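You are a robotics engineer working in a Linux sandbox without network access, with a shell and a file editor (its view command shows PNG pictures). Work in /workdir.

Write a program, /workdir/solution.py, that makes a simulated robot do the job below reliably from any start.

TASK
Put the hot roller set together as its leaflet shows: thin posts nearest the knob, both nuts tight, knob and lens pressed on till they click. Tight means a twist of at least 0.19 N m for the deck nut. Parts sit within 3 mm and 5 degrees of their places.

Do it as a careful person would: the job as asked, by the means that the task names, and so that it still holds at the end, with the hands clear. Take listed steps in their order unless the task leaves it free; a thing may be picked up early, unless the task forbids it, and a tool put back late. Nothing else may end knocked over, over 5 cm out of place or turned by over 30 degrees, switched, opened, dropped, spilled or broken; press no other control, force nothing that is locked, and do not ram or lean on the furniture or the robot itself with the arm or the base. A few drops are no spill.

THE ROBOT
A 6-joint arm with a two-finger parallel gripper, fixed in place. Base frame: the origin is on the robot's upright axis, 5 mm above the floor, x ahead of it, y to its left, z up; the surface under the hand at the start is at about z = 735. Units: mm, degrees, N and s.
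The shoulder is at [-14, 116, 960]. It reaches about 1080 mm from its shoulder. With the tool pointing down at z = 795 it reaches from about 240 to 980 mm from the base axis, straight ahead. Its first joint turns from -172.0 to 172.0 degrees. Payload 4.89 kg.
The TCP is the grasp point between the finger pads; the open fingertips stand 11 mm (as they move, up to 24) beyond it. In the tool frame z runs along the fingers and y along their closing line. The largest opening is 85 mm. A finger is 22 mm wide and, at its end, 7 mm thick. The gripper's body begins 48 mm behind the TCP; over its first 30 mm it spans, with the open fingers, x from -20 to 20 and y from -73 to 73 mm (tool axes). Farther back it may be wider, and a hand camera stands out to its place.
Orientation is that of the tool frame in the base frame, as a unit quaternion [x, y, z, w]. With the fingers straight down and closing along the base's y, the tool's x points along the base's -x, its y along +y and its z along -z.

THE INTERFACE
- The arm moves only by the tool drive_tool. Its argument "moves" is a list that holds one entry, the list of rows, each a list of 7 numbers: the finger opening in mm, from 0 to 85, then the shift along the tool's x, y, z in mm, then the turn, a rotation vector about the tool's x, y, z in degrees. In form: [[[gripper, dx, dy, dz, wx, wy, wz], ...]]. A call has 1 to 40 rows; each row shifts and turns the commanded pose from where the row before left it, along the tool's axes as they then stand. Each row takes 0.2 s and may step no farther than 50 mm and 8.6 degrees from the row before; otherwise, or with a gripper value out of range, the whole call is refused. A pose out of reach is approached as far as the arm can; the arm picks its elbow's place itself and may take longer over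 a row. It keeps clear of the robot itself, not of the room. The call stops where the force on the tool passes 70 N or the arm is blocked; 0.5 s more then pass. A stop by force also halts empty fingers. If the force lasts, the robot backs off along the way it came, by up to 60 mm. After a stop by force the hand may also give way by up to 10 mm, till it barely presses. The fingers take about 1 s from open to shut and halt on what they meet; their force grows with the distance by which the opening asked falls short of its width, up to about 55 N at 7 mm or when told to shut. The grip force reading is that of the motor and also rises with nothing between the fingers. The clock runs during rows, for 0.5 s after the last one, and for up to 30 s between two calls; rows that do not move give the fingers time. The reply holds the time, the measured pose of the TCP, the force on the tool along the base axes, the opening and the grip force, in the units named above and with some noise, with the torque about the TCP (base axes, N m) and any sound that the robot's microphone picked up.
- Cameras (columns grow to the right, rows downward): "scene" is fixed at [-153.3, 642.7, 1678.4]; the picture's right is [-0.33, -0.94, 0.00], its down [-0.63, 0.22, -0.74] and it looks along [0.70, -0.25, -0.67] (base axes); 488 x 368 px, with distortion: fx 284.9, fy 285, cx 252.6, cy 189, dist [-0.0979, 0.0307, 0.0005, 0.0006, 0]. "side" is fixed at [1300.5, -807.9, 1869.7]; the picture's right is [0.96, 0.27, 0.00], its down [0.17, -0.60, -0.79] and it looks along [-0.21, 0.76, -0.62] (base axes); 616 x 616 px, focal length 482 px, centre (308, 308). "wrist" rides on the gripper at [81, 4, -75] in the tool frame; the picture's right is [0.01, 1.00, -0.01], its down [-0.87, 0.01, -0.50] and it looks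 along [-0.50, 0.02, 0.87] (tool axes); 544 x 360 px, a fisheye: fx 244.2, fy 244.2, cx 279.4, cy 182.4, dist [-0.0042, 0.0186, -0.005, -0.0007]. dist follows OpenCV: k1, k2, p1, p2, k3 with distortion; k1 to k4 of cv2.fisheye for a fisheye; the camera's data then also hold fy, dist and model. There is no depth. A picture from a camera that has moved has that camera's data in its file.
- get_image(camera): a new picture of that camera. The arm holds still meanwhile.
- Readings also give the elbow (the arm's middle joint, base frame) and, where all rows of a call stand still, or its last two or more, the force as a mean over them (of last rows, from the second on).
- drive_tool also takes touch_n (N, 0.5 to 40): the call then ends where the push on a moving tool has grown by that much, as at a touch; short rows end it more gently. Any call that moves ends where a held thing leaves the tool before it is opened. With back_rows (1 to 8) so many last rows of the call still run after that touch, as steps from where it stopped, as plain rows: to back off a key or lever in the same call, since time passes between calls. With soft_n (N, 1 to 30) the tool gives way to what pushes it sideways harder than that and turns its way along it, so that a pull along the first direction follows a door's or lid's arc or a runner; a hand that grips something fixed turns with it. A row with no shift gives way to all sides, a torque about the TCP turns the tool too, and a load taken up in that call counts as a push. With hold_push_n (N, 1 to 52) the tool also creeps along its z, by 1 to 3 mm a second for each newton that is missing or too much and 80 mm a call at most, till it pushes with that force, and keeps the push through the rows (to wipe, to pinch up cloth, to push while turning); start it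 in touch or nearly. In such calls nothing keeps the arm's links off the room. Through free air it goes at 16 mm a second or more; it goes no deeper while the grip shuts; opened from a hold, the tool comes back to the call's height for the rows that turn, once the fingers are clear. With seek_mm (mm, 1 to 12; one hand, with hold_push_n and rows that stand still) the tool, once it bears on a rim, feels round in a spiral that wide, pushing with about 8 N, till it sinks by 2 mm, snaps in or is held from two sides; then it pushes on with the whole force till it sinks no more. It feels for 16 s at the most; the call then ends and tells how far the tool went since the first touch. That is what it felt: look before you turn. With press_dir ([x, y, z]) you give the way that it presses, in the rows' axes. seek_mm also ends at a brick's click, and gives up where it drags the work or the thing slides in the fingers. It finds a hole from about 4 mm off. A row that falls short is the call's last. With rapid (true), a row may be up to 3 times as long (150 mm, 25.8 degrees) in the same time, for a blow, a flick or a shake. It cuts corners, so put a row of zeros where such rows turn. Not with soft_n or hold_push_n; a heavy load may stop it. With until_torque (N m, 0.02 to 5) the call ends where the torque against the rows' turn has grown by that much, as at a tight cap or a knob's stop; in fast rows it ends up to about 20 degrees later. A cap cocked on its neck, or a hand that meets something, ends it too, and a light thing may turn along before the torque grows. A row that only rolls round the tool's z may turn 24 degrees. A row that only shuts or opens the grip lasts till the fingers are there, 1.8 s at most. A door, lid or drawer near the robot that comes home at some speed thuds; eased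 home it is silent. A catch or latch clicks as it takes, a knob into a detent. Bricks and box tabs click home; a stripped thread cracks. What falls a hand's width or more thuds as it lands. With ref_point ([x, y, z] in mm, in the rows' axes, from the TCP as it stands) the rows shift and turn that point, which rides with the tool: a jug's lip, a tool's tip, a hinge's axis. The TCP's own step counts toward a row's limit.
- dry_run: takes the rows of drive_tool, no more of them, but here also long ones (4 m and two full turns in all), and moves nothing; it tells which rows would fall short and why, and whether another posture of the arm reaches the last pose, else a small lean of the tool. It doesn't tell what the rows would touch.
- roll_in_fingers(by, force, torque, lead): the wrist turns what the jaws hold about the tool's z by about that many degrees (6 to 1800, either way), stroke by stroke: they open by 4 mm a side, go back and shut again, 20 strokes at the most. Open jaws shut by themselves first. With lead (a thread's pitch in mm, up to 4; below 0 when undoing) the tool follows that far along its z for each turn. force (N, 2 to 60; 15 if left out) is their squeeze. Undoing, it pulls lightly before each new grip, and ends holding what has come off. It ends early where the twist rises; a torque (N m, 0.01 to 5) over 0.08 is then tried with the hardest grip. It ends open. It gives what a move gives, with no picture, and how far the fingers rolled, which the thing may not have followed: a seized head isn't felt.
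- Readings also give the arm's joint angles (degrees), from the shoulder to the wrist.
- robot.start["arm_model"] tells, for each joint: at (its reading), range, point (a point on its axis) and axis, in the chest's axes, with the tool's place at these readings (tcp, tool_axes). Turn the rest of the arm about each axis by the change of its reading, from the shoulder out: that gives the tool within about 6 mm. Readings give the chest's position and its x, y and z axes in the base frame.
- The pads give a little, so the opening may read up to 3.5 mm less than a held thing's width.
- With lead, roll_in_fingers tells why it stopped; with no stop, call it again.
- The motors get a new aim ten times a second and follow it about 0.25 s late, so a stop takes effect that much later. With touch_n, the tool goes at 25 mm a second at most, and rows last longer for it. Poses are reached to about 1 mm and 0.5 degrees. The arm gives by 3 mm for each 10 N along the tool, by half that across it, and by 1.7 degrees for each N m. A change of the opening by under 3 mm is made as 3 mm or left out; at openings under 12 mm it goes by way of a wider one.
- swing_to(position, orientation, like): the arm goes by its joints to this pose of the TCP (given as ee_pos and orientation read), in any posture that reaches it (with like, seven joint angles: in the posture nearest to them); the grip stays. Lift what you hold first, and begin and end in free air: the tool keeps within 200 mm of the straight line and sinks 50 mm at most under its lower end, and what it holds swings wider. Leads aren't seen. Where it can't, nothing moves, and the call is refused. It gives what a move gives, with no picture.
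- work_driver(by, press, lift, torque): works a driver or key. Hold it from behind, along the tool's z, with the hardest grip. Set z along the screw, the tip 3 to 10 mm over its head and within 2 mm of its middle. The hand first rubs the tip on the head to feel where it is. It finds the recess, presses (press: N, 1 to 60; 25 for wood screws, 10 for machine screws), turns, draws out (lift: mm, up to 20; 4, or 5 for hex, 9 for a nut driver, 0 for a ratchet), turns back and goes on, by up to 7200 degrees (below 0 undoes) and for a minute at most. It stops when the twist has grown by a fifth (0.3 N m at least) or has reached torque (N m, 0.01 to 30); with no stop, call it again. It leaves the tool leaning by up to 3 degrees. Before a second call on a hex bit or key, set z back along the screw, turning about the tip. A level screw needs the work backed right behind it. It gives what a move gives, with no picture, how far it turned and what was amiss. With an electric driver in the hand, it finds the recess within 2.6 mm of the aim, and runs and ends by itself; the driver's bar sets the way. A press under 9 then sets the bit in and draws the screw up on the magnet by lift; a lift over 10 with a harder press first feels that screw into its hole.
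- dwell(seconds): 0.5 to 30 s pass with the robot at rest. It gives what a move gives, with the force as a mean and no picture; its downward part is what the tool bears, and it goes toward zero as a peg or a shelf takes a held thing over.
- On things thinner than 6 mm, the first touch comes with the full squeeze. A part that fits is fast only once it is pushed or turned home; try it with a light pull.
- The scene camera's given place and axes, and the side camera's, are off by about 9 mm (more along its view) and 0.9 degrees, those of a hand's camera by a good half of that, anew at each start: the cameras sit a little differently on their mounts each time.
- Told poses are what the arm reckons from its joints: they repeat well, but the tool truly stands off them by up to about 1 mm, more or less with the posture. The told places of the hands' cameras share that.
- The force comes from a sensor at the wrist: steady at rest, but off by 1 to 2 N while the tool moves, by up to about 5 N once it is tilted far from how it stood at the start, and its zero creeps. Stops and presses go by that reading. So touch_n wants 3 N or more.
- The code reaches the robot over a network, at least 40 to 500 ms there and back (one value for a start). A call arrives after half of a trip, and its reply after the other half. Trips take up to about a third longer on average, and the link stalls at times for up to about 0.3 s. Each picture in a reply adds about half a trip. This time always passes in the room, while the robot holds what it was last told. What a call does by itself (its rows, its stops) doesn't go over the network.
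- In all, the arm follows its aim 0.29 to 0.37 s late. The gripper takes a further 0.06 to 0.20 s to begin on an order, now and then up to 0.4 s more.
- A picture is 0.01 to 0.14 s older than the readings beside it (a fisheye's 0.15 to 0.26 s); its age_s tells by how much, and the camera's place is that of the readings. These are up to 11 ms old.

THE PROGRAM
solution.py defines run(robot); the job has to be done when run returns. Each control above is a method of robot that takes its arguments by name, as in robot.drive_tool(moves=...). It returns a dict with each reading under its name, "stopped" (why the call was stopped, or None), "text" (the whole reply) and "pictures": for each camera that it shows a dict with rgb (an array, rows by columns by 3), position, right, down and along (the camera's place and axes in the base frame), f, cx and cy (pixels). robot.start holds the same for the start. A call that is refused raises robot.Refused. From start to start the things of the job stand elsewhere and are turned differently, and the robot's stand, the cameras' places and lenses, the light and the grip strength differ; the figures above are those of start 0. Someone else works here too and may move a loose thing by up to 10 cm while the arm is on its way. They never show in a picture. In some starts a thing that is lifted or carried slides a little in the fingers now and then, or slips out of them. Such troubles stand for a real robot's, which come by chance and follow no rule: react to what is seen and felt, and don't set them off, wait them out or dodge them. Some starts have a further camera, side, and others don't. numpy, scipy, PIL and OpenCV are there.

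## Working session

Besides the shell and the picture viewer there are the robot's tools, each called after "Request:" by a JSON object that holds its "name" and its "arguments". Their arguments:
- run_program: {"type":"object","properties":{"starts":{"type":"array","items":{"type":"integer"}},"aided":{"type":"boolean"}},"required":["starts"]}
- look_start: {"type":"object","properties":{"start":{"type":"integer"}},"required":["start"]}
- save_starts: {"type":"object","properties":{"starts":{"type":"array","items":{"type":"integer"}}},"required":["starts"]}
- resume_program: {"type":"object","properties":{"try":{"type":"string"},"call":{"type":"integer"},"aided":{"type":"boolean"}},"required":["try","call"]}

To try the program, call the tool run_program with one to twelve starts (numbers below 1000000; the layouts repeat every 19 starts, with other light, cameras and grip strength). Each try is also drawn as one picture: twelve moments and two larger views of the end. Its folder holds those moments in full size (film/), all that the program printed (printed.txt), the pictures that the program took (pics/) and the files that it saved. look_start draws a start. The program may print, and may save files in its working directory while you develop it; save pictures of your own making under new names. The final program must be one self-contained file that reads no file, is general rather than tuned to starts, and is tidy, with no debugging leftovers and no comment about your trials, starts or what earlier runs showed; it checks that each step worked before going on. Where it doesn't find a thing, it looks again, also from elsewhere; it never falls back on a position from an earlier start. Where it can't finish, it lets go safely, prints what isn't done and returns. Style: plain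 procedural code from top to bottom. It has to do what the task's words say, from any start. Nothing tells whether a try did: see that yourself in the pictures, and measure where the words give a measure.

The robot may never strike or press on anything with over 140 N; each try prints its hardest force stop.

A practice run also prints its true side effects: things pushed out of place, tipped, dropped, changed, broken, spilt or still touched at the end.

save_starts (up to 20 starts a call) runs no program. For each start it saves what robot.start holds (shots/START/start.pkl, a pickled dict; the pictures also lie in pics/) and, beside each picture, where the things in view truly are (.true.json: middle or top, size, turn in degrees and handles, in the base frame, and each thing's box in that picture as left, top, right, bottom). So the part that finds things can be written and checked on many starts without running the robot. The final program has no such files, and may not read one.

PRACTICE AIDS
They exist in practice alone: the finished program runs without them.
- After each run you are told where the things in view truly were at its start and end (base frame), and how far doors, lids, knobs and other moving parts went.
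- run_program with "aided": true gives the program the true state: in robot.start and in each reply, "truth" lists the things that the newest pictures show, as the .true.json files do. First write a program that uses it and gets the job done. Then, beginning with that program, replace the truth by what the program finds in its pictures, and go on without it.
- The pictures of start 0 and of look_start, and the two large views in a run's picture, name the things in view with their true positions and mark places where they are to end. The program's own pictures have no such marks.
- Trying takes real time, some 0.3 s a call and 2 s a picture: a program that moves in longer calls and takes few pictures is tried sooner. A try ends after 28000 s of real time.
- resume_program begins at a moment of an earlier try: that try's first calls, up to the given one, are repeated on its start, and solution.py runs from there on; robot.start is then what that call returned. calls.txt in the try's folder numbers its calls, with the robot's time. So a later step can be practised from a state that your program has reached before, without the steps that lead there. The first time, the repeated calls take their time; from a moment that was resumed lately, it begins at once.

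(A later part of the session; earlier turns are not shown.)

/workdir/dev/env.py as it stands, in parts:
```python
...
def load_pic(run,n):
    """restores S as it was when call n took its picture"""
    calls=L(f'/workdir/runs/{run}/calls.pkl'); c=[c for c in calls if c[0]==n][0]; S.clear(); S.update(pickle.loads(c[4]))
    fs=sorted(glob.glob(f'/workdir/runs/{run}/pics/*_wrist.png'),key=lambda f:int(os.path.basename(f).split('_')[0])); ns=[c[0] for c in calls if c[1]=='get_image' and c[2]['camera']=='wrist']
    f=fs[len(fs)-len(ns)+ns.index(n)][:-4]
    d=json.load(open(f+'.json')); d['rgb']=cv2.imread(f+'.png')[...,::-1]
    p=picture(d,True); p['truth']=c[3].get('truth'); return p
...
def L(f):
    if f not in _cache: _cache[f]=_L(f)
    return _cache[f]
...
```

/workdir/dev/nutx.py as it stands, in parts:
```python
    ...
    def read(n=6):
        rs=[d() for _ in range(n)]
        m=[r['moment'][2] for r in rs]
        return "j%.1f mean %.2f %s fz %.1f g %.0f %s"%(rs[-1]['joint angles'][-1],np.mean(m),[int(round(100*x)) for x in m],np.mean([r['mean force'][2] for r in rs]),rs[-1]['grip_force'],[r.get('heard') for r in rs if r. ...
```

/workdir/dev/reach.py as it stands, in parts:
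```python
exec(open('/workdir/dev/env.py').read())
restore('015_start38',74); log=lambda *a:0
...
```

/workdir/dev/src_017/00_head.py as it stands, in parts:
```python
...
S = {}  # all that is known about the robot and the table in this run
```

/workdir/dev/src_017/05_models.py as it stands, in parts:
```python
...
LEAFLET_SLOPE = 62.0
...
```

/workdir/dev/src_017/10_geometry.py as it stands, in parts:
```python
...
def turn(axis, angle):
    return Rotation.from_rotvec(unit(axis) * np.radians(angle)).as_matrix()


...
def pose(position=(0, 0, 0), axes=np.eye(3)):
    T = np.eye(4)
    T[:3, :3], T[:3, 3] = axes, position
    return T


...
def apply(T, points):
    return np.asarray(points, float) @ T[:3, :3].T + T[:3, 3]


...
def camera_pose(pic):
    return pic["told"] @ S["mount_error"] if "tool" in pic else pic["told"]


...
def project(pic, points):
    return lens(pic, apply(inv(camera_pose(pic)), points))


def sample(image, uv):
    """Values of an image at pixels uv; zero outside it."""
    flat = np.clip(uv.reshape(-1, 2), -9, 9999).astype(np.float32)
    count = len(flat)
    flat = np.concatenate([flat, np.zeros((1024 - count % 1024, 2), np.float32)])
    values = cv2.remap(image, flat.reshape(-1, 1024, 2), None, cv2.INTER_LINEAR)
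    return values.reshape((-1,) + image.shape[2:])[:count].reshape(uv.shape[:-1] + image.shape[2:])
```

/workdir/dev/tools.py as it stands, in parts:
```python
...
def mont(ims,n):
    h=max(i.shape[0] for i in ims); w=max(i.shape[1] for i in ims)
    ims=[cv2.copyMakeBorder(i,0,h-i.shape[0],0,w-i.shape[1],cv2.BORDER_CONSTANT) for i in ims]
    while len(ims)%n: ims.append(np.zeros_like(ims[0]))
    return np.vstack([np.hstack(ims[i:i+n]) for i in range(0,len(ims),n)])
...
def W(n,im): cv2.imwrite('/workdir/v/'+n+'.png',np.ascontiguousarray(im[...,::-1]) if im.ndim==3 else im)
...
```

View /workdir/runs/017_start66/film.png

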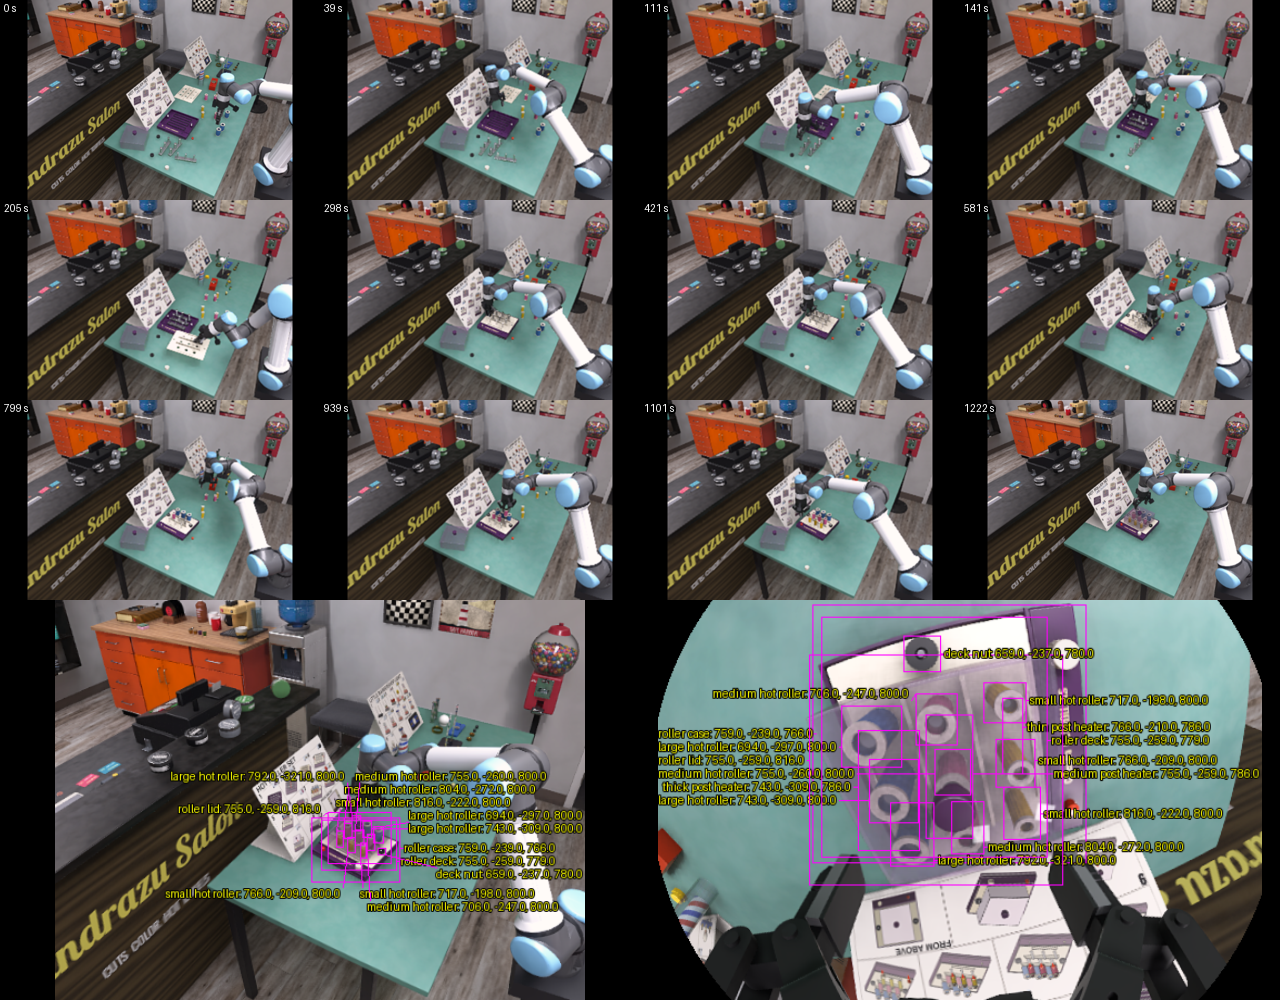

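View /workdir/v/a.png

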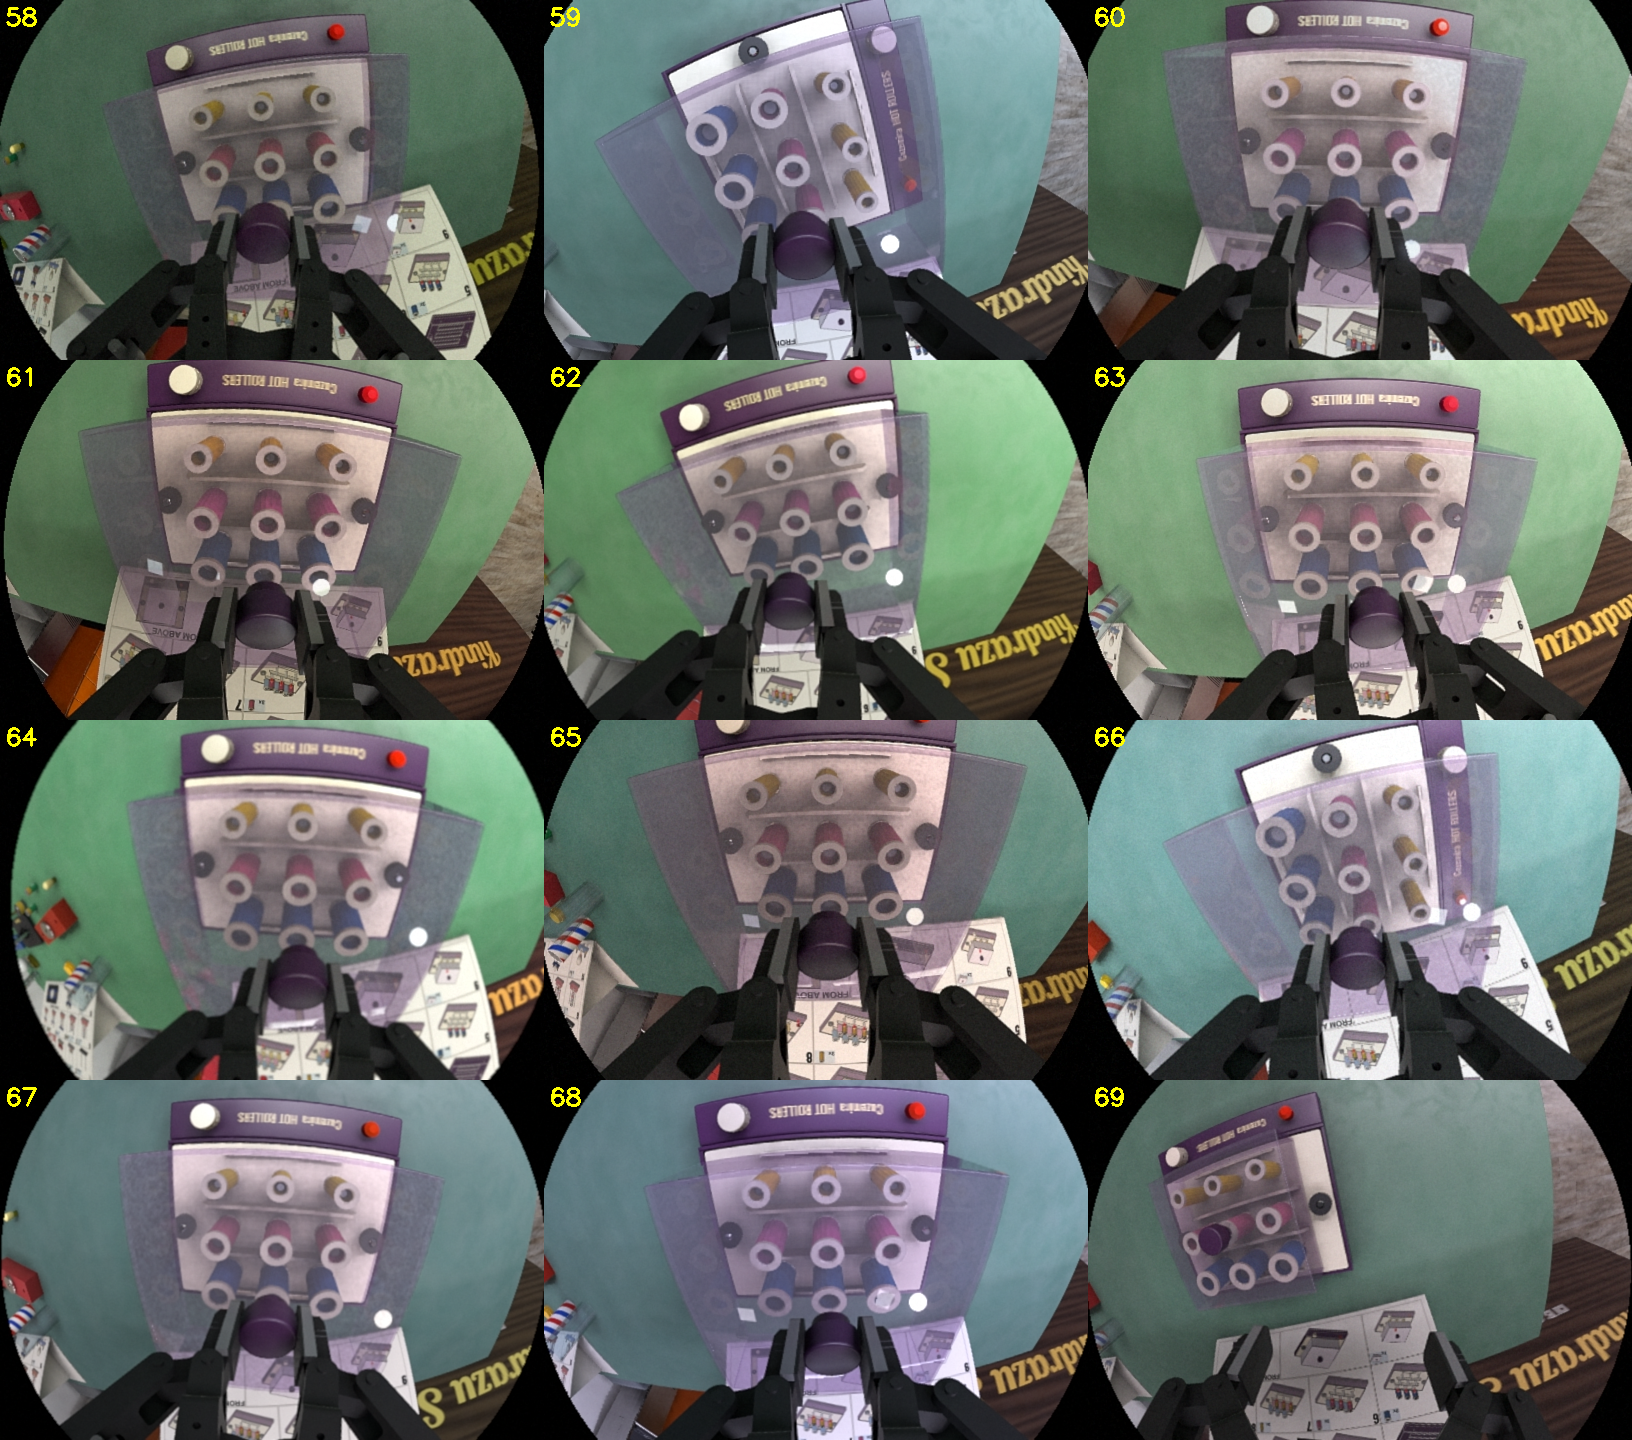

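```bash
cd /workdir && cat src/10_geometry.py src/20_vision.py
```

```text
# ---------------------------------------------------------------- geometry

def unit(v):
    v = np.asarray(v, float)
    return v / (np.linalg.norm(v, axis=-1, keepdims=True) + 1e-12)


def wrap(angle, period=360.0):
    return (angle + period / 2) % period - period / 2


def heading(angle):
    return np.array([np.cos(np.radians(angle)), np.sin(np.radians(angle)), 0.0])


def bearing(v):
    return np.degrees(np.arctan2(v[1], v[0]))


def turn(axis, angle):
    return Rotation.from_rotvec(unit(axis) * np.radians(angle)).as_matrix()


def tipped(yaw, tilt):
    """Axes whose z is tilted towards yaw."""
    return turn(UP, yaw) @ turn((0, 1, 0), tilt)


def pose(position=(0, 0, 0), axes=np.eye(3)):
    T = np.eye(4)
    T[:3, :3], T[:3, 3] = axes, position
    return T


def flat_pose(x, y, z, yaw=0.0):
    return pose((x, y, z), turn(UP, yaw))


def shifted(T, v):
    return pose(T[:3, 3] + v, T[:3, :3])


def apply(T, points):
    return np.asarray(points, float) @ T[:3, :3].T + T[:3, 3]


def yaw_of(T):
    return bearing(T[:3, 0])


def tilt_of(T):
    return np.degrees(np.arccos(np.clip(T[2, 2], -1, 1)))


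def unspun(T):
    """The pose of a round part, spun about its axis so that its y is level."""
    return pose(T[:3, 3], tipped(bearing(T[:3, 2]), tilt_of(T)))


def straightened(T, pivot):
    """A pose turned about a point till its z is upright or level."""
    return pose(pivot, turn(np.cross(T[:3, 2], UP), wrap(tilt_of(T), 90))) @ shifted(T, -pivot)


def gap(A, B):
    """Level distance between two poses."""
    return np.linalg.norm(A[:2, 3] - B[:2, 3])


def twist(x):
    """Pose from a shift and a rotation vector."""
    return pose(x[:3], Rotation.from_rotvec(np.radians(x[3:6])).as_matrix())


def untwist(T):
    return np.r_[T[:3, 3], np.degrees(Rotation.from_matrix(T[:3, :3]).as_rotvec())]


def hand_axes(yaw, lean=0.0):
    """Fingers down, the camera facing along yaw, the fingertips leaning ahead."""
    return tipped(yaw, -lean) @ np.diag([-1.0, 1.0, -1.0])


# ----------------------------------------------------------------- cameras

def camera_pose(pic):
    return pic["told"] @ S["mount_error"] if "tool" in pic else pic["told"]


def lens(pic, c):
    """Pixels of points given in the camera's frame."""
    x, y, z = c[..., 0], c[..., 1], c[..., 2]
    d = pic["dist"]
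    if pic["fisheye"]:
        r = np.hypot(x, y) + 1e-9
        t = np.arctan2(r, z)
        t2 = np.minimum(t * t, 2.5)
        k = t * (1 + t2 * (d[0] + t2 * (d[1] + t2 * (d[2] + t2 * d[3])))) / r
        u, v = x * k, y * k
    else:
        a, b = x / np.maximum(z, 1.0), y / np.maximum(z, 1.0)
        r2 = np.minimum(a * a + b * b, 2.0)
        k = 1 + r2 * (d[0] + r2 * d[1])
        u, v = a * k, b * k
    return np.stack([pic["fx"] * u + pic["cx"], pic["fy"] * v + pic["cy"]], -1)


def project(pic, points):
    return lens(pic, apply(inv(camera_pose(pic)), points))


def sample(image, uv):
    """Values of an image at pixels uv; zero outside it."""
    flat = np.clip(uv.reshape(-1, 2), -9, 9999).astype(np.float32)
    count = len(flat)
    flat = np.concatenate([flat, np.zeros((1024 - count % 1024, 2), np.float32)])
    values = cv2.remap(image, flat.reshape(-1, 1024, 2), None, cv2.INTER_LINEAR)
    return values.reshape((-1,) + image.shape[2:])[:count].reshape(uv.shape[:-1] + image.shape[2:])


def picture(data, on_hand):
    """A camera's reply as the vision code wants it; "free" masks out the rim and the fingers."""
    fisheye = data.get("model") == "fisheye"
    axes = Rotation.from_matrix(np.array([data["right"], data["down"], data["along"]]).T).as_matrix()
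    pic = dict(told=pose(data["position"], axes),
               dist=data.get("dist", np.zeros(4)), fisheye=fisheye, fx=data["f"], fy=data.get("fy", data["f"]),
               cx=data["cx"] - 0.5, cy=data["cy"] - 0.5, rgb=np.array(data["rgb"], np.uint8))
    height, width = pic["rgb"].shape[:2]
    free = np.ones((height, width), np.uint8)
    if fisheye:
        lit = (cv2.blur(pic["rgb"].max(-1), (5, 5)) > 22).astype(np.uint8)
        rows, columns = np.mgrid[:height, :width]
        radius = np.hypot(columns - pic["cx"], rows - pic["cy"])
        free[radius > radius[lit > 0].max(initial=0) - 8] = 0
    if on_hand:
        S.setdefault("mount", inv(S["tool"]) @ pic["told"])
        pic["tool"] = pic["told"] @ inv(S["mount"])
        for block in finger_blocks(S["opening"]):
            corners = np.round(project(pic, apply(pic["tool"], block))).astype(np.int32)
            cv2.fillConvexPoly(free, cv2.convexHull(corners), 0)
        free[int(project(pic, apply(pic["tool"], (38, 0, -64)))[1]):] = 0
    margin = 5 if S.get("calibrated") else 21
    free = cv2.erode(free, np.ones((margin, margin), np.uint8), borderValue=0)
    pic["free"] = free.astype(np.float32)
    return pic


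# ------------------------------------------------------------------ colour

def ramp(x, zero, one):
    return np.clip((x - zero) / (one - zero), 0, 1).astype(np.float32)


def tones(rgb):
    """Brightness, green against magenta, and red against blue."""
    r, g, b = np.moveaxis(rgb * S["balance"], -1, 0)
    return np.stack([(r + g + b) / 3, g - (r + b) / 2, 0.866 * (r - b)], -1).astype(np.float32)


def learn_colours(pics):
    """White balance from the paper and cream things in view, and the table's own colour."""
    pixels = np.vstack([cv2.blur(pic["rgb"], (3, 3))[pic["free"] > 0][::7] for pic in pics]).astype(float)
    S["balance"] = np.ones(3)
    t = tones(pixels)
    pale = pixels[(np.abs(t[:, 1]) < 0.09 * t[:, 0]) & (np.abs(t[:, 2]) < 0.3 * t[:, 0]) & (pixels.max(1) < 250)]
    if len(pale) > 100:
        white = np.median(pale[pale.sum(1) >= np.percentile(pale.sum(1), 85)], 0) / [1.04, 1.0, 0.96]
        S["balance"] = white.mean() / white
    t = tones(pixels)
    chroma = t[:, 1:] / (t[:, :1] + 8)
    green = (chroma[:, 0] > 0.1) & (np.abs(chroma[:, 1]) < 0.35) & (t[:, 0] > 35)
    S["cloth"] = np.median(chroma[green], 0) if green.sum() > 100 else np.array([0.22, -0.09])


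def colour_map(pic, colour):
    """How well each pixel fits a named colour, from 0 to 1."""
    maps = pic.setdefault("maps", {})
    if not maps:
        t = tones(pic["rgb"])
        soft = cv2.GaussianBlur(t, (0, 0), 0.8)
        chroma = soft[..., 1:] / (soft[..., :1] + 8)
        strength = np.linalg.norm(chroma, axis=-1)
        hue = np.degrees(np.arctan2(chroma[..., 0], chroma[..., 1])) + 30
        cloth = S["cloth"]
        along = chroma @ cloth / (cloth @ cloth)
        aside = np.abs(chroma @ (cloth[::-1] * [1, -1])) / (cloth @ cloth)
        green = ramp(along, 0.35, 0.65) * ramp(aside, 1.0, 0.6)
        small = cv2.resize(np.dstack([green * t[..., 0], green]), None, fx=1 / 8, fy=1 / 8,
                           interpolation=cv2.INTER_AREA)
        spread = cv2.GaussianBlur(small, (0, 0), 5) + 0.02 * small.mean((0, 1)) + [1e-3, 1e-5]
        bright = t[..., 0] / cv2.resize(spread[..., 0] / spread[..., 1], t.shape[1::-1])
        plain = ramp(along, 0.6, 0.3) * ramp(strength, 0.42, 0.27)
        tint = lambda wanted, half, least: (ramp(np.abs(wrap(hue - wanted)), half + 10, half)
                                            * ramp(strength, 0.6 * least, least))
        maps.update(green=green, other=1 - green,
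                    bare=ramp(along, 0.6, 0.8) * ramp(along, 1.8, 1.45) * ramp(aside, 0.6, 0.4),
                    plain=plain * ramp(chroma[..., 0], -0.2, -0.1),
                    light=plain * ramp(bright, 1.05, 1.3),
                    grey=ramp(along, 0.6, 0.3) * ramp(strength, 0.26, 0.16) * ramp(bright, 1.25, 0.95),
                    purple=tint(290, 28, 0.22), red=tint(2, 16, 0.9), pink=tint(330, 18, 0.5),
                    yellow=tint(48, 16, 0.7), blue=tint(210, 22, 0.45))
    return maps[colour]


def floor_grid(centre, reach, step):
    line = np.arange(-reach, reach + step / 2, step)
    x, y = np.meshgrid(centre[0] + line, centre[1] + line)
    return np.stack([x, y, np.full_like(x, S["table"])], -1)


def colour_at(pics, colour, points):
    """A colour's mean over the pictures at points in space; near and steep views count most."""
    total, weight = 0.0, 0.0
    for pic in pics:
        ray = camera_pose(pic)[:3, 3] - points
        uv = project(pic, points)
        w = sample(pic["free"], uv) * (ray[..., 2] / (ray * ray).sum(-1) * 300) ** 2
        total, weight = total + w * sample(colour_map(pic, colour), uv), weight + w
    return total / (weight + 1e-9)


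def patch_kernel(form, outer, inner, yaw, step):
    half = int(np.linalg.norm(outer) * S["scale"] / step) + 1
    line = (np.arange(6 * half + 3) - 3 * half - 1) * step / 3 / S["scale"]
    x, y = np.meshgrid(line, line)
    if form == "rod":
        inside = (np.hypot(x, y) <= outer) & (np.hypot(x, y) >= inner)
    else:
        c, s, _ = heading(yaw)
        u, v = np.abs(c * x + s * y), np.abs(c * y - s * x)
        inside = (u <= outer[0]) & (v <= outer[1]) & ((u >= inner[0]) | (v >= inner[1]))
    kernel = cv2.resize(inside.astype(np.float32), (2 * half + 1,) * 2, interpolation=cv2.INTER_AREA)
    return kernel / kernel.sum()


def peaks(score, radius, least, count):
    """Indices of the highest local maxima."""
    score, found = score.copy(), []
    while len(found) < count and score.max() > least:
        row, column = np.unravel_index(score.argmax(), score.shape)
        found.append((row, column))
        cv2.circle(score, (int(column), int(row)), int(radius), 0, -1)
    return found


def propose(kind, pics, centre, reach, count, layers=None):
    """Rough poses, best first, at which the colours look like an upright part of this kind."""
    step = 5.0 if kind in ("case", "case outline", "deck") else 2.0
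    layers = {} if layers is None else layers
    grid = floor_grid(centre, reach, step)
    best, best_yaw = np.zeros(grid.shape[:2], np.float32), np.zeros(grid.shape[:2])
    for yaw in np.arange(0, 180, 5) if PATCHES[kind][0][3] == "box" else [0]:
        score = 1.0
        for colour, wanted, height, form, outer, inner in PATCHES[kind]:
            if (colour, height, step) not in layers:
                layer = colour_at(pics, colour, grid + UP * height * S["scale"])
                layers[colour, height, step] = layer.astype(np.float32)
            share = cv2.filter2D(layers[colour, height, step], -1, patch_kernel(form, outer, inner, yaw, step))
            score = score * (share if wanted else 1 - share)
        best_yaw[score > best] = yaw
        best = np.maximum(best, score)
    spacing = 30 if kind in HEATERS else 20 if step < 3 else 100
    return [(flat_pose(*grid[at], best_yaw[at]), best[at]) for at in peaks(best, spacing / step, 0.12, count)]


# ---------------------------------------------------------------- outlines

def sized(T):
    return T @ np.diag([S["scale"]] * 3 + [1.0])


def rim_points(solid):
    """Points round a solid, seen from above, with their outward normals."""
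    form, x, y, half_x, half_y = solid[:5]
    if form == "box":
        spread = lambda half: half * ((np.arange(half // 2) + 0.5) / max(half // 2, 1) * 2 - 1)
        return np.array([(x + u, y + k * half_y, 0, k) for k in (-1, 1) for u in spread(half_x)]
                        + [(x + k * half_x, y + v, k, 0) for k in (-1, 1) for v in spread(half_y)])
    angle = np.linspace(0, 2 * np.pi, int(12 + 1.5 * half_x), endpoint=False)
    normal = np.c_[np.cos(angle), np.sin(angle)]
    return np.c_[(x, y) + half_x * normal, normal if form == "rod" else -normal]


def corners(solid):
    """Points along the lower and upper edge of a solid."""
    return np.array([(x, y, z) for x, y in rim_points(solid)[::3, :2] for z in solid[5:7]])


def hull(kind):
    return np.vstack([corners(solid) for solid in SOLIDS[kind] if solid[0] != "hole"])


def middle(kind, T):
    return apply(sized(T), (0, 0, max(solid[6] for solid in SOLIDS[kind]) / 2))


def end_for_end(kind):
    """Turns a part over about its middle."""
    return pose(2 * middle(kind, np.eye(4)), turn((0, 1, 0), 180))


def hidden(kind, points, eye, grow=-0.25):
    """Which points, in a part's own frame, its solids hide from the eye."""
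    ray = eye - points
    ray[np.abs(ray) < 1e-9] = 1e-9
    blocked = np.zeros(len(points), bool)
    for form, x, y, half_x, half_y, bottom, top, _ in SOLIDS[kind]:
        if form == "hole":
            continue
        offset = points - (x, y, (bottom + top) / 2)
        half = np.array([half_x, half_y, (top - bottom) / 2]) + grow
        a, b = (-half - offset) / ray, (half - offset) / ray
        enter, leave = np.minimum(a, b).max(1), np.maximum(a, b).min(1)
        if form == "rod":
            square = (ray[:, :2] ** 2).sum(1)
            nearest = -(offset[:, :2] * ray[:, :2]).sum(1) / square
            spread = np.sqrt(np.maximum(nearest ** 2 - ((offset[:, :2] ** 2).sum(1) - half[0] ** 2) / square, 0))
            enter, leave = np.maximum(enter, nearest - spread), np.minimum(leave, nearest + spread)
        blocked |= (enter < leave) & (leave * np.linalg.norm(ray, axis=1) > 2.5) & (enter < 1)
    return blocked


def outline(kind, T, pic, screens=()):
    """A part's edge points that a picture shows, with their pixels and pixel normals."""
    camera = camera_pose(pic)[:3, 3]
    eye = apply(inv(sized(T)), camera)
    found = []
    for solid in SOLIDS[kind]:
        form, x, y, radius, _, bottom, top, edges = solid
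        if form != "hole" and tilt_of(T) > 30:
            edges += "btv" if form == "rod" else "bt"
        if not edges:
            continue
        rim = rim_points(solid)
        wall = ((eye[:2] - rim[:, :2]) * rim[:, 2:]).sum(1) > 0
        for height, face, flag in ((bottom, eye[2] < bottom, "b"), (top, eye[2] > top, "t")):
            keep = rim[(wall ^ face) & (flag in edges) | wall & face & ("c" in edges)]
            zero = np.zeros(len(keep))
            found.append(np.c_[keep[:, :2], zero + height, -keep[:, 3], keep[:, 2], zero])
        if "v" in edges:
            towards = eye[:2] - (x, y)
            for side in (-1, 1):
                angle = bearing(towards) + side * np.degrees(np.arccos(min(1, radius / np.linalg.norm(towards))))
                found.append([(*((x, y, z) + radius * heading(angle)), 0, 0, 1) for z in np.arange(bottom + 1, top, 2)])
    found = np.vstack(found)
    points = found[:, :3]
    world = apply(sized(T), points)
    uv = project(pic, world)
    tangent = project(pic, apply(sized(T), points + 0.1 * found[:, 3:])) - uv
    seen = (sample(pic["free"], uv) > 0.99) & ~hidden(kind, points, eye)
    if kind == "case":
        x, y, z = points.T
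        seen &= (z < 20) | (z > 32) | (np.abs(x) > 124) | (np.abs(y + 22) > 117)
        seen &= (z > 5) | (np.abs(np.cross(unit(eye - points), found[:, 3:])[:, 2]) > 0.1)
    for other, place in screens:
        local = inv(sized(place))
        seen &= ~hidden(other, apply(local, world), apply(local, camera), 1.0)
    return points[seen], uv[seen], unit(tangent[seen][:, ::-1] * [1, -1])


def edge_image(pic, kind):
    """The case is told by its colour alone, as its gloss and shadows make false edges."""
    if kind == "case outline":
        return 100 * colour_map(pic, "purple")[..., None].repeat(2, -1)
    weights = (0.12, 1.5, 0.5) if kind in ("case", "lid") else (0.3, 1.5, 1.2) if kind in ROLLERS else (0.7, 1.5, 0.8)
    if weights not in pic:
        pic[weights] = cv2.GaussianBlur(tones(pic["rgb"]) * np.float32(weights), (0, 0), 0.6)
    return pic[weights]


def find_edges(image, uv, normal, span):
    """For each pixel, the offset along its normal to the clearest edge, and whether there is one."""
    offsets = np.arange(-span - 0.5, span + 0.51, 0.25)
    along = normal[:, None, ::-1] * [1, -1]
    line = uv[:, None] + normal[:, None] * np.arange(-span - 1.25, span + 1.26, 0.25)[:, None]
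    profile = sum(sample(image, line + k * along) for k in (-1, 0, 1)) / 3
    slope = np.linalg.norm(profile[:, 6:] + profile[:, 5:-1] - profile[:, 1:-5] - profile[:, :-6], axis=-1)
    crest = np.zeros(slope.shape, bool)
    crest[:, 1:-1] = (slope[:, 1:-1] >= slope[:, :-2]) & (slope[:, 1:-1] > slope[:, 2:])
    best = (crest * slope / (1 + (offsets / (span + 0.5)) ** 2)).argmax(1)
    return offsets[best], (best > 0) & (slope[np.arange(len(uv)), best] > 6)


def edge_match(kind, poses, pics, screens=()):
    """For nearby poses of a part: how well the pictures' edges run along its outline, up to 1."""
    total, count = np.zeros(len(poses)), 0
    stack = np.array([sized(T) for T in poses])
    for pic in pics:
        points, _, normal = outline(kind, poses[len(poses) // 2], pic, screens)
        thin = max(1, len(points) * len(poses) // 150000)
        points, normal = points[::thin], normal[::thin]
        uv = project(pic, np.einsum("kij,nj->kni", stack[:, :3, :3], points) + stack[:, None, :3, 3])
        image = edge_image(pic, kind)
        across, along = (np.linalg.norm(sample(image, uv + d) - sample(image, uv - d), axis=-1)
                         for d in (1.2 * normal, 1.2 * normal[:, ::-1] * [1, -1]))
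        total += ((across - along) / (across + along + 6)).sum(1)
        count += len(points)
    return total / max(count, 12)


def solve(residual, sigma, start, spread):
    """Robust least squares, with each unknown tied to zero by its sigma."""
    x, free = start.copy(), np.flatnonzero(sigma)
    for _ in range(3):
        r = residual(x)
        J = np.stack([(residual(x + 0.01 * np.eye(len(x))[i]) - r) / 0.01 for i in free], 1)
        w = 0.5 / (1 + (r / spread) ** 2)
        H = J.T @ (J * w[:, None]) + np.diag(1 / sigma[free] ** 2)
        x[free] -= np.linalg.solve(H, J.T @ (w * r) + x[free] / sigma[free] ** 2)
    return x


def fit(kind, T, pics, sigma, about=None, screens=(), spans=(3, 2, 1.5, 1)):
    """Fits a part's outline to the pictures; gives its pose and the share of edge points that agree.

    sigma tells how far the part may shift and turn in the frame "about". Seven more
    values free the size of the set (in percent) and the hand camera's mounting as well.
    """
    about = T if about is None else about
    sigma = np.r_[sigma, np.zeros(13 - len(sigma))]
    scale, mount_error = S["scale"], S["mount_error"]

    def placed(x):
        S["scale"], S["mount_error"] = scale * (1 + x[6] / 100), mount_error @ twist(x[7:])
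        return about @ twist(x) @ inv(about) @ T

    def residual(x):
        M = sized(placed(x))
        return np.concatenate([((project(pic, apply(M, p)) - uv) * n).sum(1) for pic, p, uv, n in matches])

    x = np.zeros(13)
    for span in spans:
        matches, count = [], 0
        for pic in pics:
            points, uv, normal = outline(kind, placed(x), pic, screens)
            offset, good = find_edges(edge_image(pic, kind), uv, normal, span)
            matches.append((pic, points[good], (uv + normal * offset[:, None])[good], normal[good]))
            count += len(points)
        x = solve(residual, sigma, x, 0.2 + span / 3)
    agreement = (np.abs(residual(x)) < 0.8).sum() / max(count, 12)
    return placed(x), agreement


def bore_shows(kind, T, pics):
    """How much darker the middle of a cap's underside is than the face round it; 0.2 where it isn't seen."""
    radius = 0.75 * SOLIDS[kind][0][3]
    points = apply(sized(T), [[r * heading(angle) for angle in range(0, 360, 30)] for r in (1.3, radius)])
    shares = []
    for pic in pics:
        uv = project(pic, points)
        if unit(T[:3, 3] - camera_pose(pic)[:3, 3]) @ T[:3, 2] > 0.35 and sample(pic["free"], uv).min() > 0.99:
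            bore, face = np.median(sample(pic["rgb"], uv).max(-1), 1)
            shares.append(np.clip(1 - bore / (face + 1), 0, 0.4))
    return np.mean(shares or [0.2])


def assess(kind, T, pics, sigma, screens=(), **options):
    """Fits a part; gives its pose and how sure that is, up to about 1."""
    T, agreement = fit(kind, T, pics, sigma, screens=screens, **options)
    sure = (agreement + edge_match(kind, [T], pics, screens)[0]) / 2
    if kind in CAPS:
        sure += 0.3 * (bore_shows(kind, T, pics) - bore_shows(kind, T @ end_for_end(kind), pics))
    return T, sure


def is_round(kind):
    return SOLIDS[kind][0][0] == "rod"


def on_table(kind):
    """The freedom of a part that stands on the table."""
    return (8, 8, 0, 0, 0, 0 if is_round(kind) else 5)


def best_views(pics, T, count):
    """The pictures that show a place largest."""
    def merit(pic):
        ring = T[:3, 3] + [15 * heading(a) + 30 * UP for a in range(0, 360, 60)]
        ray = camera_pose(pic)[:3, 3] - T[:3, 3]
        return sample(pic["free"], project(pic, ring)).mean() * ray[2] / (ray @ ray)
    return [pic for pic in sorted(pics, key=merit, reverse=True)[:count] if merit(pic) > 0] or pics[:1]


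def snap(kind, T, pics, reach, step, yaws=(0,), screens=()):
    """The pose on a grid round T whose outline matches best."""
    line = np.arange(-reach, reach + step / 2, step)
    best = (-9.0, T)
    for yaw in yaws:
        turned = T @ flat_pose(0, 0, 0, yaw)
        poses = [shifted(turned, (x, y, 0)) for x in line for y in line]
        score = edge_match(kind, poses, pics, screens)
        if score.max() > best[0]:
            best = (score.max(), poses[score.argmax()])
    return best[1]
```

```bash
cd /workdir && cat src/25_find.py
```

```text
# ----------------------------------------------------------- finding parts

def sharpen(kind, T, pics):
    """From a rough pose to the exact one; gives the part's kind, its pose and how sure that is."""
    pics = best_views(pics, T, 3)
    if kind == "lid":
        T = snap(kind, T, pics, 4, 2, np.arange(0, 90, 2))
    elif is_round(kind):
        T = snap(kind, T, pics, 3, 1)
    else:
        T = snap("medium heater" if kind in HEATERS else kind, T, pics, 6, 1.5, np.arange(-4.5, 5, 1.5))
    choices = [(kind, T)]
    if kind in HEATERS:
        choices = [(other, T) for other in HEATERS]
    elif kind == "deck":
        choices.append((kind, T @ flat_pose(0, 0, 0, 180)))
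    results = [(other, *assess(other, guess, pics, on_table(other))) for other, guess in choices]
    return max(results, key=lambda result: result[2])


def body_colour(kind, T, pics):
    """Whether a roller's body has the colour of its size rather than that of another."""
    axis = apply(sized(T), [(0, 0, z) for z in range(6, 52, 5)])
    shares = {name: colour_at(pics, colour, axis).mean() for name, (_, _, colour) in ROLLERS.items()}
    return shares[kind] >= 0.3 * max(shares.values()) - 0.03


def detect(kind, pics, centre, reach, count, layers=None):
    """Upright loose parts of a kind (for a heater: of any heater) as (kind, pose, sureness), best first."""
    found = []
    for T, score in propose(kind, pics, centre, reach, 4 * count + 8, layers):
        if not taken_ground(T[:3, 3]) and len(found) < count:
            which, exact, sure = sharpen(kind, T, pics)
            if kind not in ROLLERS or body_colour(kind, exact, pics):
                found.append((which, exact, sure * min(1.0, 0.5 + score)))
    return sorted((f for f in found if f[2] > 0.33), key=lambda f: -f[2])


def taken_ground(point):
    """Whether a point lies under the case or the leaflet, or off the table."""
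    x, y, _ = apply(inv(sized(S["case"])), point)
    return abs(x) < 125 and abs(y + 22) < 118 or leaflet_distance(point) < 0 or table_margin(point) < 0


def rough_case(pics):
    """The middle of the case, to a few centimetres, or None."""
    found = propose("case", pics, S["shoulder"] + (350, 0, 0), 900, 1)
    return found[0][0] if found and found[0][1] > 0.25 else None


def calibrate(rough, pics):
    """Fits the case, the size of the set, the table's height and the hand camera's mounting together.

    The outline comes first, as it can't be mistaken; the ledge may then be on any of four sides.
    """
    sigma = (20, 20, 15, 0, 0, 8, 6, 6, 6, 10, 0.7, 0.7, 0.7)
    results = []
    for quarter in (0, 90):
        S.update(scale=1.0, mount_error=np.eye(4))
        outer, _ = fit("case outline", rough @ flat_pose(0, 0, 0, quarter), pics, sigma, spans=(25, 18, 12, 8, 5, 3))
        begin = {key: S[key] for key in ("scale", "mount_error")}
        for half in (0, 180):
            S.update(begin)
            T = outer @ flat_pose(0, 0, 0, half) @ flat_pose(0, 22 * S["scale"], 0)
            T, agreement = fit("case", T, pics, sigma, spans=(4, 3, 3, 2, 1.5, 1))
            results.append((agreement, dict(case=T, table=T[2, 3], scale=S["scale"], mount_error=S["mount_error"])))
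    log("sides", [round(r[0], 2) for r in results])  #D
    agreement, best = max(results, key=lambda result: result[0])
    S.update(best)
    return agreement


def find_leaflet(pics):
    """The easel near the case, which the hand has to keep clear of: its foot's pose and its size, or None."""
    slope = pose(axes=turn((1, 0, 0), LEAFLET_SLOPE))
    paper = [(x, y, 0) for x in np.linspace(-185, 185, 9) for y in (15, 70, 150, 250)]
    around = [(x, -22, 0) for x in np.linspace(-185, 185, 12)] + [(x, y, 0) for x in (-240, 240) for y in (20, 70, 150)]
    points = apply(slope, paper + around)
    grid = floor_grid(S["case"][:3, 3], 450, 15).reshape(-1, 3)
    ahead = bearing(S["case"][:3, 3] - S["shoulder"])
    grid = grid[(grid - S["case"][:3, 3]) @ heading(ahead) > 0]
    best = (0.0, None)
    for yaw in ahead - 90 + np.arange(-48, 49, 6):
        light = colour_at(pics, "light", grid[:, None] + points @ turn(UP, yaw).T)
        score = light[:, :len(paper)].mean(1) - light[:, len(paper):].mean(1)
        if score.max() > best[0]:
            best = (score.max(), flat_pose(*grid[score.argmax()], yaw))
    if best[0] < 0.3:
        return None
    scale, results = S["scale"], []
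    for aside in (-15, 0, 15):
        S["scale"], foot = 1.05, best[1] @ pose((aside, 0, 0))
        T, agreement = fit("leaflet", foot @ slope, pics, (20, 20, 0, 0, 0, 8, 5), foot, spans=(12, 9, 7, 5, 3, 2))
        results.append((agreement + S["scale"] / 2, T @ inv(slope), S["scale"]))
    S["scale"] = scale
    return max(results, key=lambda result: result[0])[1:]


def leaflet_distance(points):
    """Distance of points from the easel, which is shaped like a tent."""
    foot, size = S["leaflet"]
    x, y, z = np.moveaxis(apply(inv(foot), points), -1, 0)
    run, rise, _ = heading(LEAFLET_SLOPE)
    ridge = 294 * size * run
    return np.max([np.abs(x) - 207 * size, (np.abs(y - ridge) - ridge) * rise + z * run, z - 294 * size * rise], 0)


def solid_distance(kind, T, points):
    """Distance of points from a part; below zero inside it."""
    local = apply(inv(sized(T)), points)
    nearest = np.full(local.shape[:-1], 999.0)
    for form, x, y, half_x, half_y, bottom, top, _ in SOLIDS[kind]:
        if form != "hole":
            u, v, w = np.moveaxis(np.abs(local - (x, y, (bottom + top) / 2)), -1, 0)
            excess = [u - half_x, v - half_y] if form == "box" else [np.hypot(u, v) - half_x]
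            excess = np.array(excess + [w - (top - bottom) / 2])
            nearest = np.minimum(nearest, np.linalg.norm(np.maximum(excess, 0), axis=0) + np.minimum(excess.max(0), 0))
    return nearest * S["scale"]


def map_table(pics):
    """Finds the table's outline; gives the highest points that things on it can reach up to."""
    grid = floor_grid(S["case"][:3, 3], 900, 6)
    green = cv2.morphologyEx((colour_at(pics, "green", grid) > 0.6).astype(np.uint8), cv2.MORPH_OPEN, np.ones((3, 3)))
    _, labels, stats, _ = cv2.connectedComponentsWithStats(green)
    top = labels == 1 + stats[1:, cv2.CC_STAT_AREA].argmax()
    S["outline"] = cv2.minAreaRect(grid[top][:, :2].astype(np.float32))
    spots = grid[table_margin(grid) > 0]
    heights = np.zeros(len(spots))
    for height in np.arange(8, 280, 8):
        rising = np.flatnonzero(heights == height - 8)
        clear, views = 0.0, 0.0
        for pic in pics:
            uv = project(pic, spots[rising] + UP * height)
            seen = sample(pic["free"], uv)
            clear, views = clear + seen * sample(colour_map(pic, "bare"), uv), views + seen
        heights[rising[(clear < 0.8) & (views > 1.5)]] = height
    return (spots + UP * heights[:, None])[heights > 0]


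def table_margin(points):
    """How far points lie inside the table's edge."""
    centre, size, yaw = S["outline"]
    return (np.array(size) / 2 - np.abs(apply(inv(flat_pose(*centre, 0, yaw)), points)[..., :2])).min(-1)


def overlap(kind, T, part):
    """Whether a part of this kind at T would stand where a known part is."""
    return min(solid_distance(kind, T, middle(part["kind"], part["pose"])),
               solid_distance(part["kind"], part["pose"], middle(kind, T))) < 6


def missing(kind):
    return COUNTS[kind] - sum(part["kind"] == kind for part in S["parts"])


def forget(part):
    S["parts"] = [other for other in S["parts"] if other is not part]


def remember(kind, T):
    """Adds a loose part to the list; what was taken for clutter there is this part."""
    S["parts"].append(dict(kind=kind, pose=T, seat=None))
    points = S["clutter"].data
    feet = points * (1, 1, 0) + UP * (S["table"] + 5)
    S["clutter"] = cKDTree(points[solid_distance(kind, T, feet) > 25])


def take_stock(kinds, pics, centre, reach):
    """Adds the missing parts that the pictures show upright on the table to the list of parts."""
    found, layers = [], {}
    for kind in {"medium heater" if kind in HEATERS else kind for kind in kinds if missing(kind)}:
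        found += detect(kind, pics, centre, reach, 6 if kind in HEATERS else COUNTS[kind] + 3, layers)
    for kind, T, sure in sorted(found, key=lambda f: -f[2]):
        convincing = sure > (0.33 if kind == "lid" else 0.44)
        if missing(kind) and convincing and not any(overlap(kind, T, part) for part in S["parts"]):
            remember(kind, T)
            log("stock", kind, T[:2, 3], round(yaw_of(T), 1), round(sure, 2), off(kind, T))  #D
```

```bash
cd /workdir && cat dev/env.py | head -60; ls runs/017_start58/pics | head -30 | tr '\n' ' '
```

```text
import sys,glob,pickle,json,types,time,os
sys.path.insert(0,'/workdir/dev')
from tools import mont,W,L,up,gam
for f in sorted(glob.glob('/workdir/src/*.py')): exec(compile(open(f).read(),f,'exec'))
np.set_printoptions(suppress=True,precision=2,linewidth=200)
NAMES={'roller case':'case','roller deck':'deck','roller lid':'lid','deck nut':'nut'}
def truth(s):
    T={}
    for c in ['scene','wrist','side']:
        for t in json.load(open(f'/workdir/shots/{s%19}/pics/000_{c}.true.json'))['things']: T[(t['name'],tuple(t['centre']))]=dict(t,kind=NAMES.get(t['name'],t['name'].replace('hot ','').replace('post ','')))
    return list(T.values())
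def load_survey(s):
    d=L(f'/workdir/shots/{s}/start.pkl'); S.clear()
    S.update(robot=types.SimpleNamespace(start=d),mount_error=np.eye(4),scale=1.0,table=ROUGH_TABLE_Z); read_arm_model(d['arm_model'])
    pics=[]
    for o in L(f'/workdir/runs/005_start{s}/survey.pkl'):
        S['tool']=o['tool']; S['opening']=o['opening']; pics.append(picture(o['data'],True))
    return pics
def draw(pic,items,z=2,screens=(),crop=None):
    im=gam(pic['rgb']).copy(); im[pic['free']==0]//=2; im=up(im,z); U=[]
    for kind,T in items:
        p,uv,n=outline(kind,T,pic,screens); U.append(uv)
        for u in (uv+.5)*z-.5: cv2.circle(im,(int(round(u[0])),int(round(u[1]))),1,(255,255,0),-1)
    if crop is not None:
        U=np.vstack(U); lo=np.maximum((U.min(0)-crop)*z,0).astype(int); hi=((U.max(0)+crop)*z).astype(int); im=im[lo[1]:hi[1],lo[0]:hi[0]]
    return im
def log(*a): print(*[round(float(x),3) if isinstance(x,(float,np.floating)) else x for x in a])
def off(k,T): return ''
def checkpoint(t): pass
def load_pic(run,n):
    """restores S as it was when call n took its picture"""
    calls=L(f'/workdir/runs/{run}/calls.pkl'); c=[c for c in calls if c[0]==n][0]; S.clear(); S.update(pickle.loads(c[4]))
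    fs=sorted(glob.glob(f'/workdir/runs/{run}/pics/*_wrist.png'),key=lambda f:int(os.path.basename(f).split('_')[0])); ns=[c[0] for c in calls if c[1]=='get_image' and c[2]['camera']=='wrist']
    f=fs[len(fs)-len(ns)+ns.index(n)][:-4]
    d=json.load(open(f+'.json')); d['rgb']=cv2.imread(f+'.png')[...,::-1]
    p=picture(d,True); p['truth']=c[3].get('truth'); return p
def show(run,ns,z=1,cols=3,box=None,name='a',marks=False):
    ims=[]
    for n in ns:
        p=load_pic(run,n); im=up(gam(p['rgb']),z)
        if marks:
            if S['held'] is not None: S['held']['pose']=p['tool']@S['in_hand']
            im=draw(p,[(q['kind'],q['pose']) for q in S['parts'] if gap(q['pose'],p['tool'])<250],z)
        if box: im=im[int(box[1]*z):int(box[3]*z),int(box[0]*z):int(box[2]*z)].copy()
        cv2.putText(im,str(n),(4,16),0,0.6,(255,255,0),2); ims.append(im)
    W(name,mont(ims,cols))
def first_pics(run,count=11):
    ns=[c[0] for c in L(f'/workdir/runs/{run}/calls.pkl') if c[1]=='get_image'][:count]
    pics=[load_pic(run,n) for n in ns]; S.update(scale=1.0,mount_error=np.eye(4),table=ROUGH_TABLE_Z); return pics
import re
def events(run,pat):
    return [(int(m[1]),l.strip()) for l in open(f'/workdir/runs/{run}/log.txt') for m in [re.match(r'\[(\d+) \d+s\] '+pat,l)] if m]
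def cropat(im,u,r,z):
    im=cv2.copyMakeBorder(im,r*z,r*z,r*z,r*z,cv2.BORDER_CONSTANT); u=np.round(u).astype(int)+r
    return im[(u[1]-r)*z:(u[1]+r)*z,(u[0]-r)*z:(u[0]+r)*z].copy()
_L=L; _cache={}
def L(f):
    if f not in _cache: _cache[f]=_L(f)
    return _cache[f]
def clutter_of(run):
000_scene.json 000_scene.png 000_side.json 000_side.png 000_wrist.json 000_wrist.png 003_wrist.json 003_wrist.png 006_wrist.json 006_wrist.png 008_wrist.json 008_wrist.png 011_wrist.json 011_wrist.png 013_wrist.json 013_wrist.png 016_wrist.json 016_wrist.png 019_wrist.json 019_wrist.png 022_wrist.json 022_wrist.png 024_wrist.json 024_wrist.png 028_wrist.json 028_wrist.png 031_wrist.json 031_wrist.png 034_wrist.json 034_wrist.png 
```

```bash
cd /workdir && cat > dev/leaf.py <<'E'
exec(open('/workdir/dev/env.py').read())
ims=[]
for run in sys.argv[1:]:
    calls=L(f'/workdir/runs/{run}/calls.pkl'); ns=[c[0] for c in calls if c[1]=='get_image']
    w,h=400,284; acc=np.zeros((h,w,3)); wt=np.zeros((h,w))
    for n in ns[12:]:
        p=load_pic(run,n)
        if S['held'] is not None: continue
        foot,size=S['leaflet']; T=foot@pose(axes=turn((1,0,0),LEAFLET_SLOPE))
        x,y=np.meshgrid(np.linspace(-207,207,w)*size,np.linspace(294,0,h)*size)
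        P=apply(T,np.stack([x,y,0*x],-1)); uv=project(p,P)
        du=np.linalg.norm(np.gradient(uv,axis=0),axis=-1)*np.linalg.norm(np.gradient(uv,axis=1),axis=-1)
        if apply(inv(T),camera_pose(p)[:3,3])[2]<20: continue
        k=sample(p['free'],uv)*du
        better=k>wt*1.15; acc[better]=sample(p['rgb'],uv)[better]; wt[better]=k[better]
    im=np.clip(acc*230/np.percentile(acc,90),0,255).astype(np.uint8); cv2.putText(im,run[-2:],(4,18),0,.6,(255,0,0),2); ims.append(im)
W('a',mont(ims,4))
E
python3 dev/leaf.py $(cd runs; ls -d 017_start* 016_start5[0-3])
```

```text
(no output)
```

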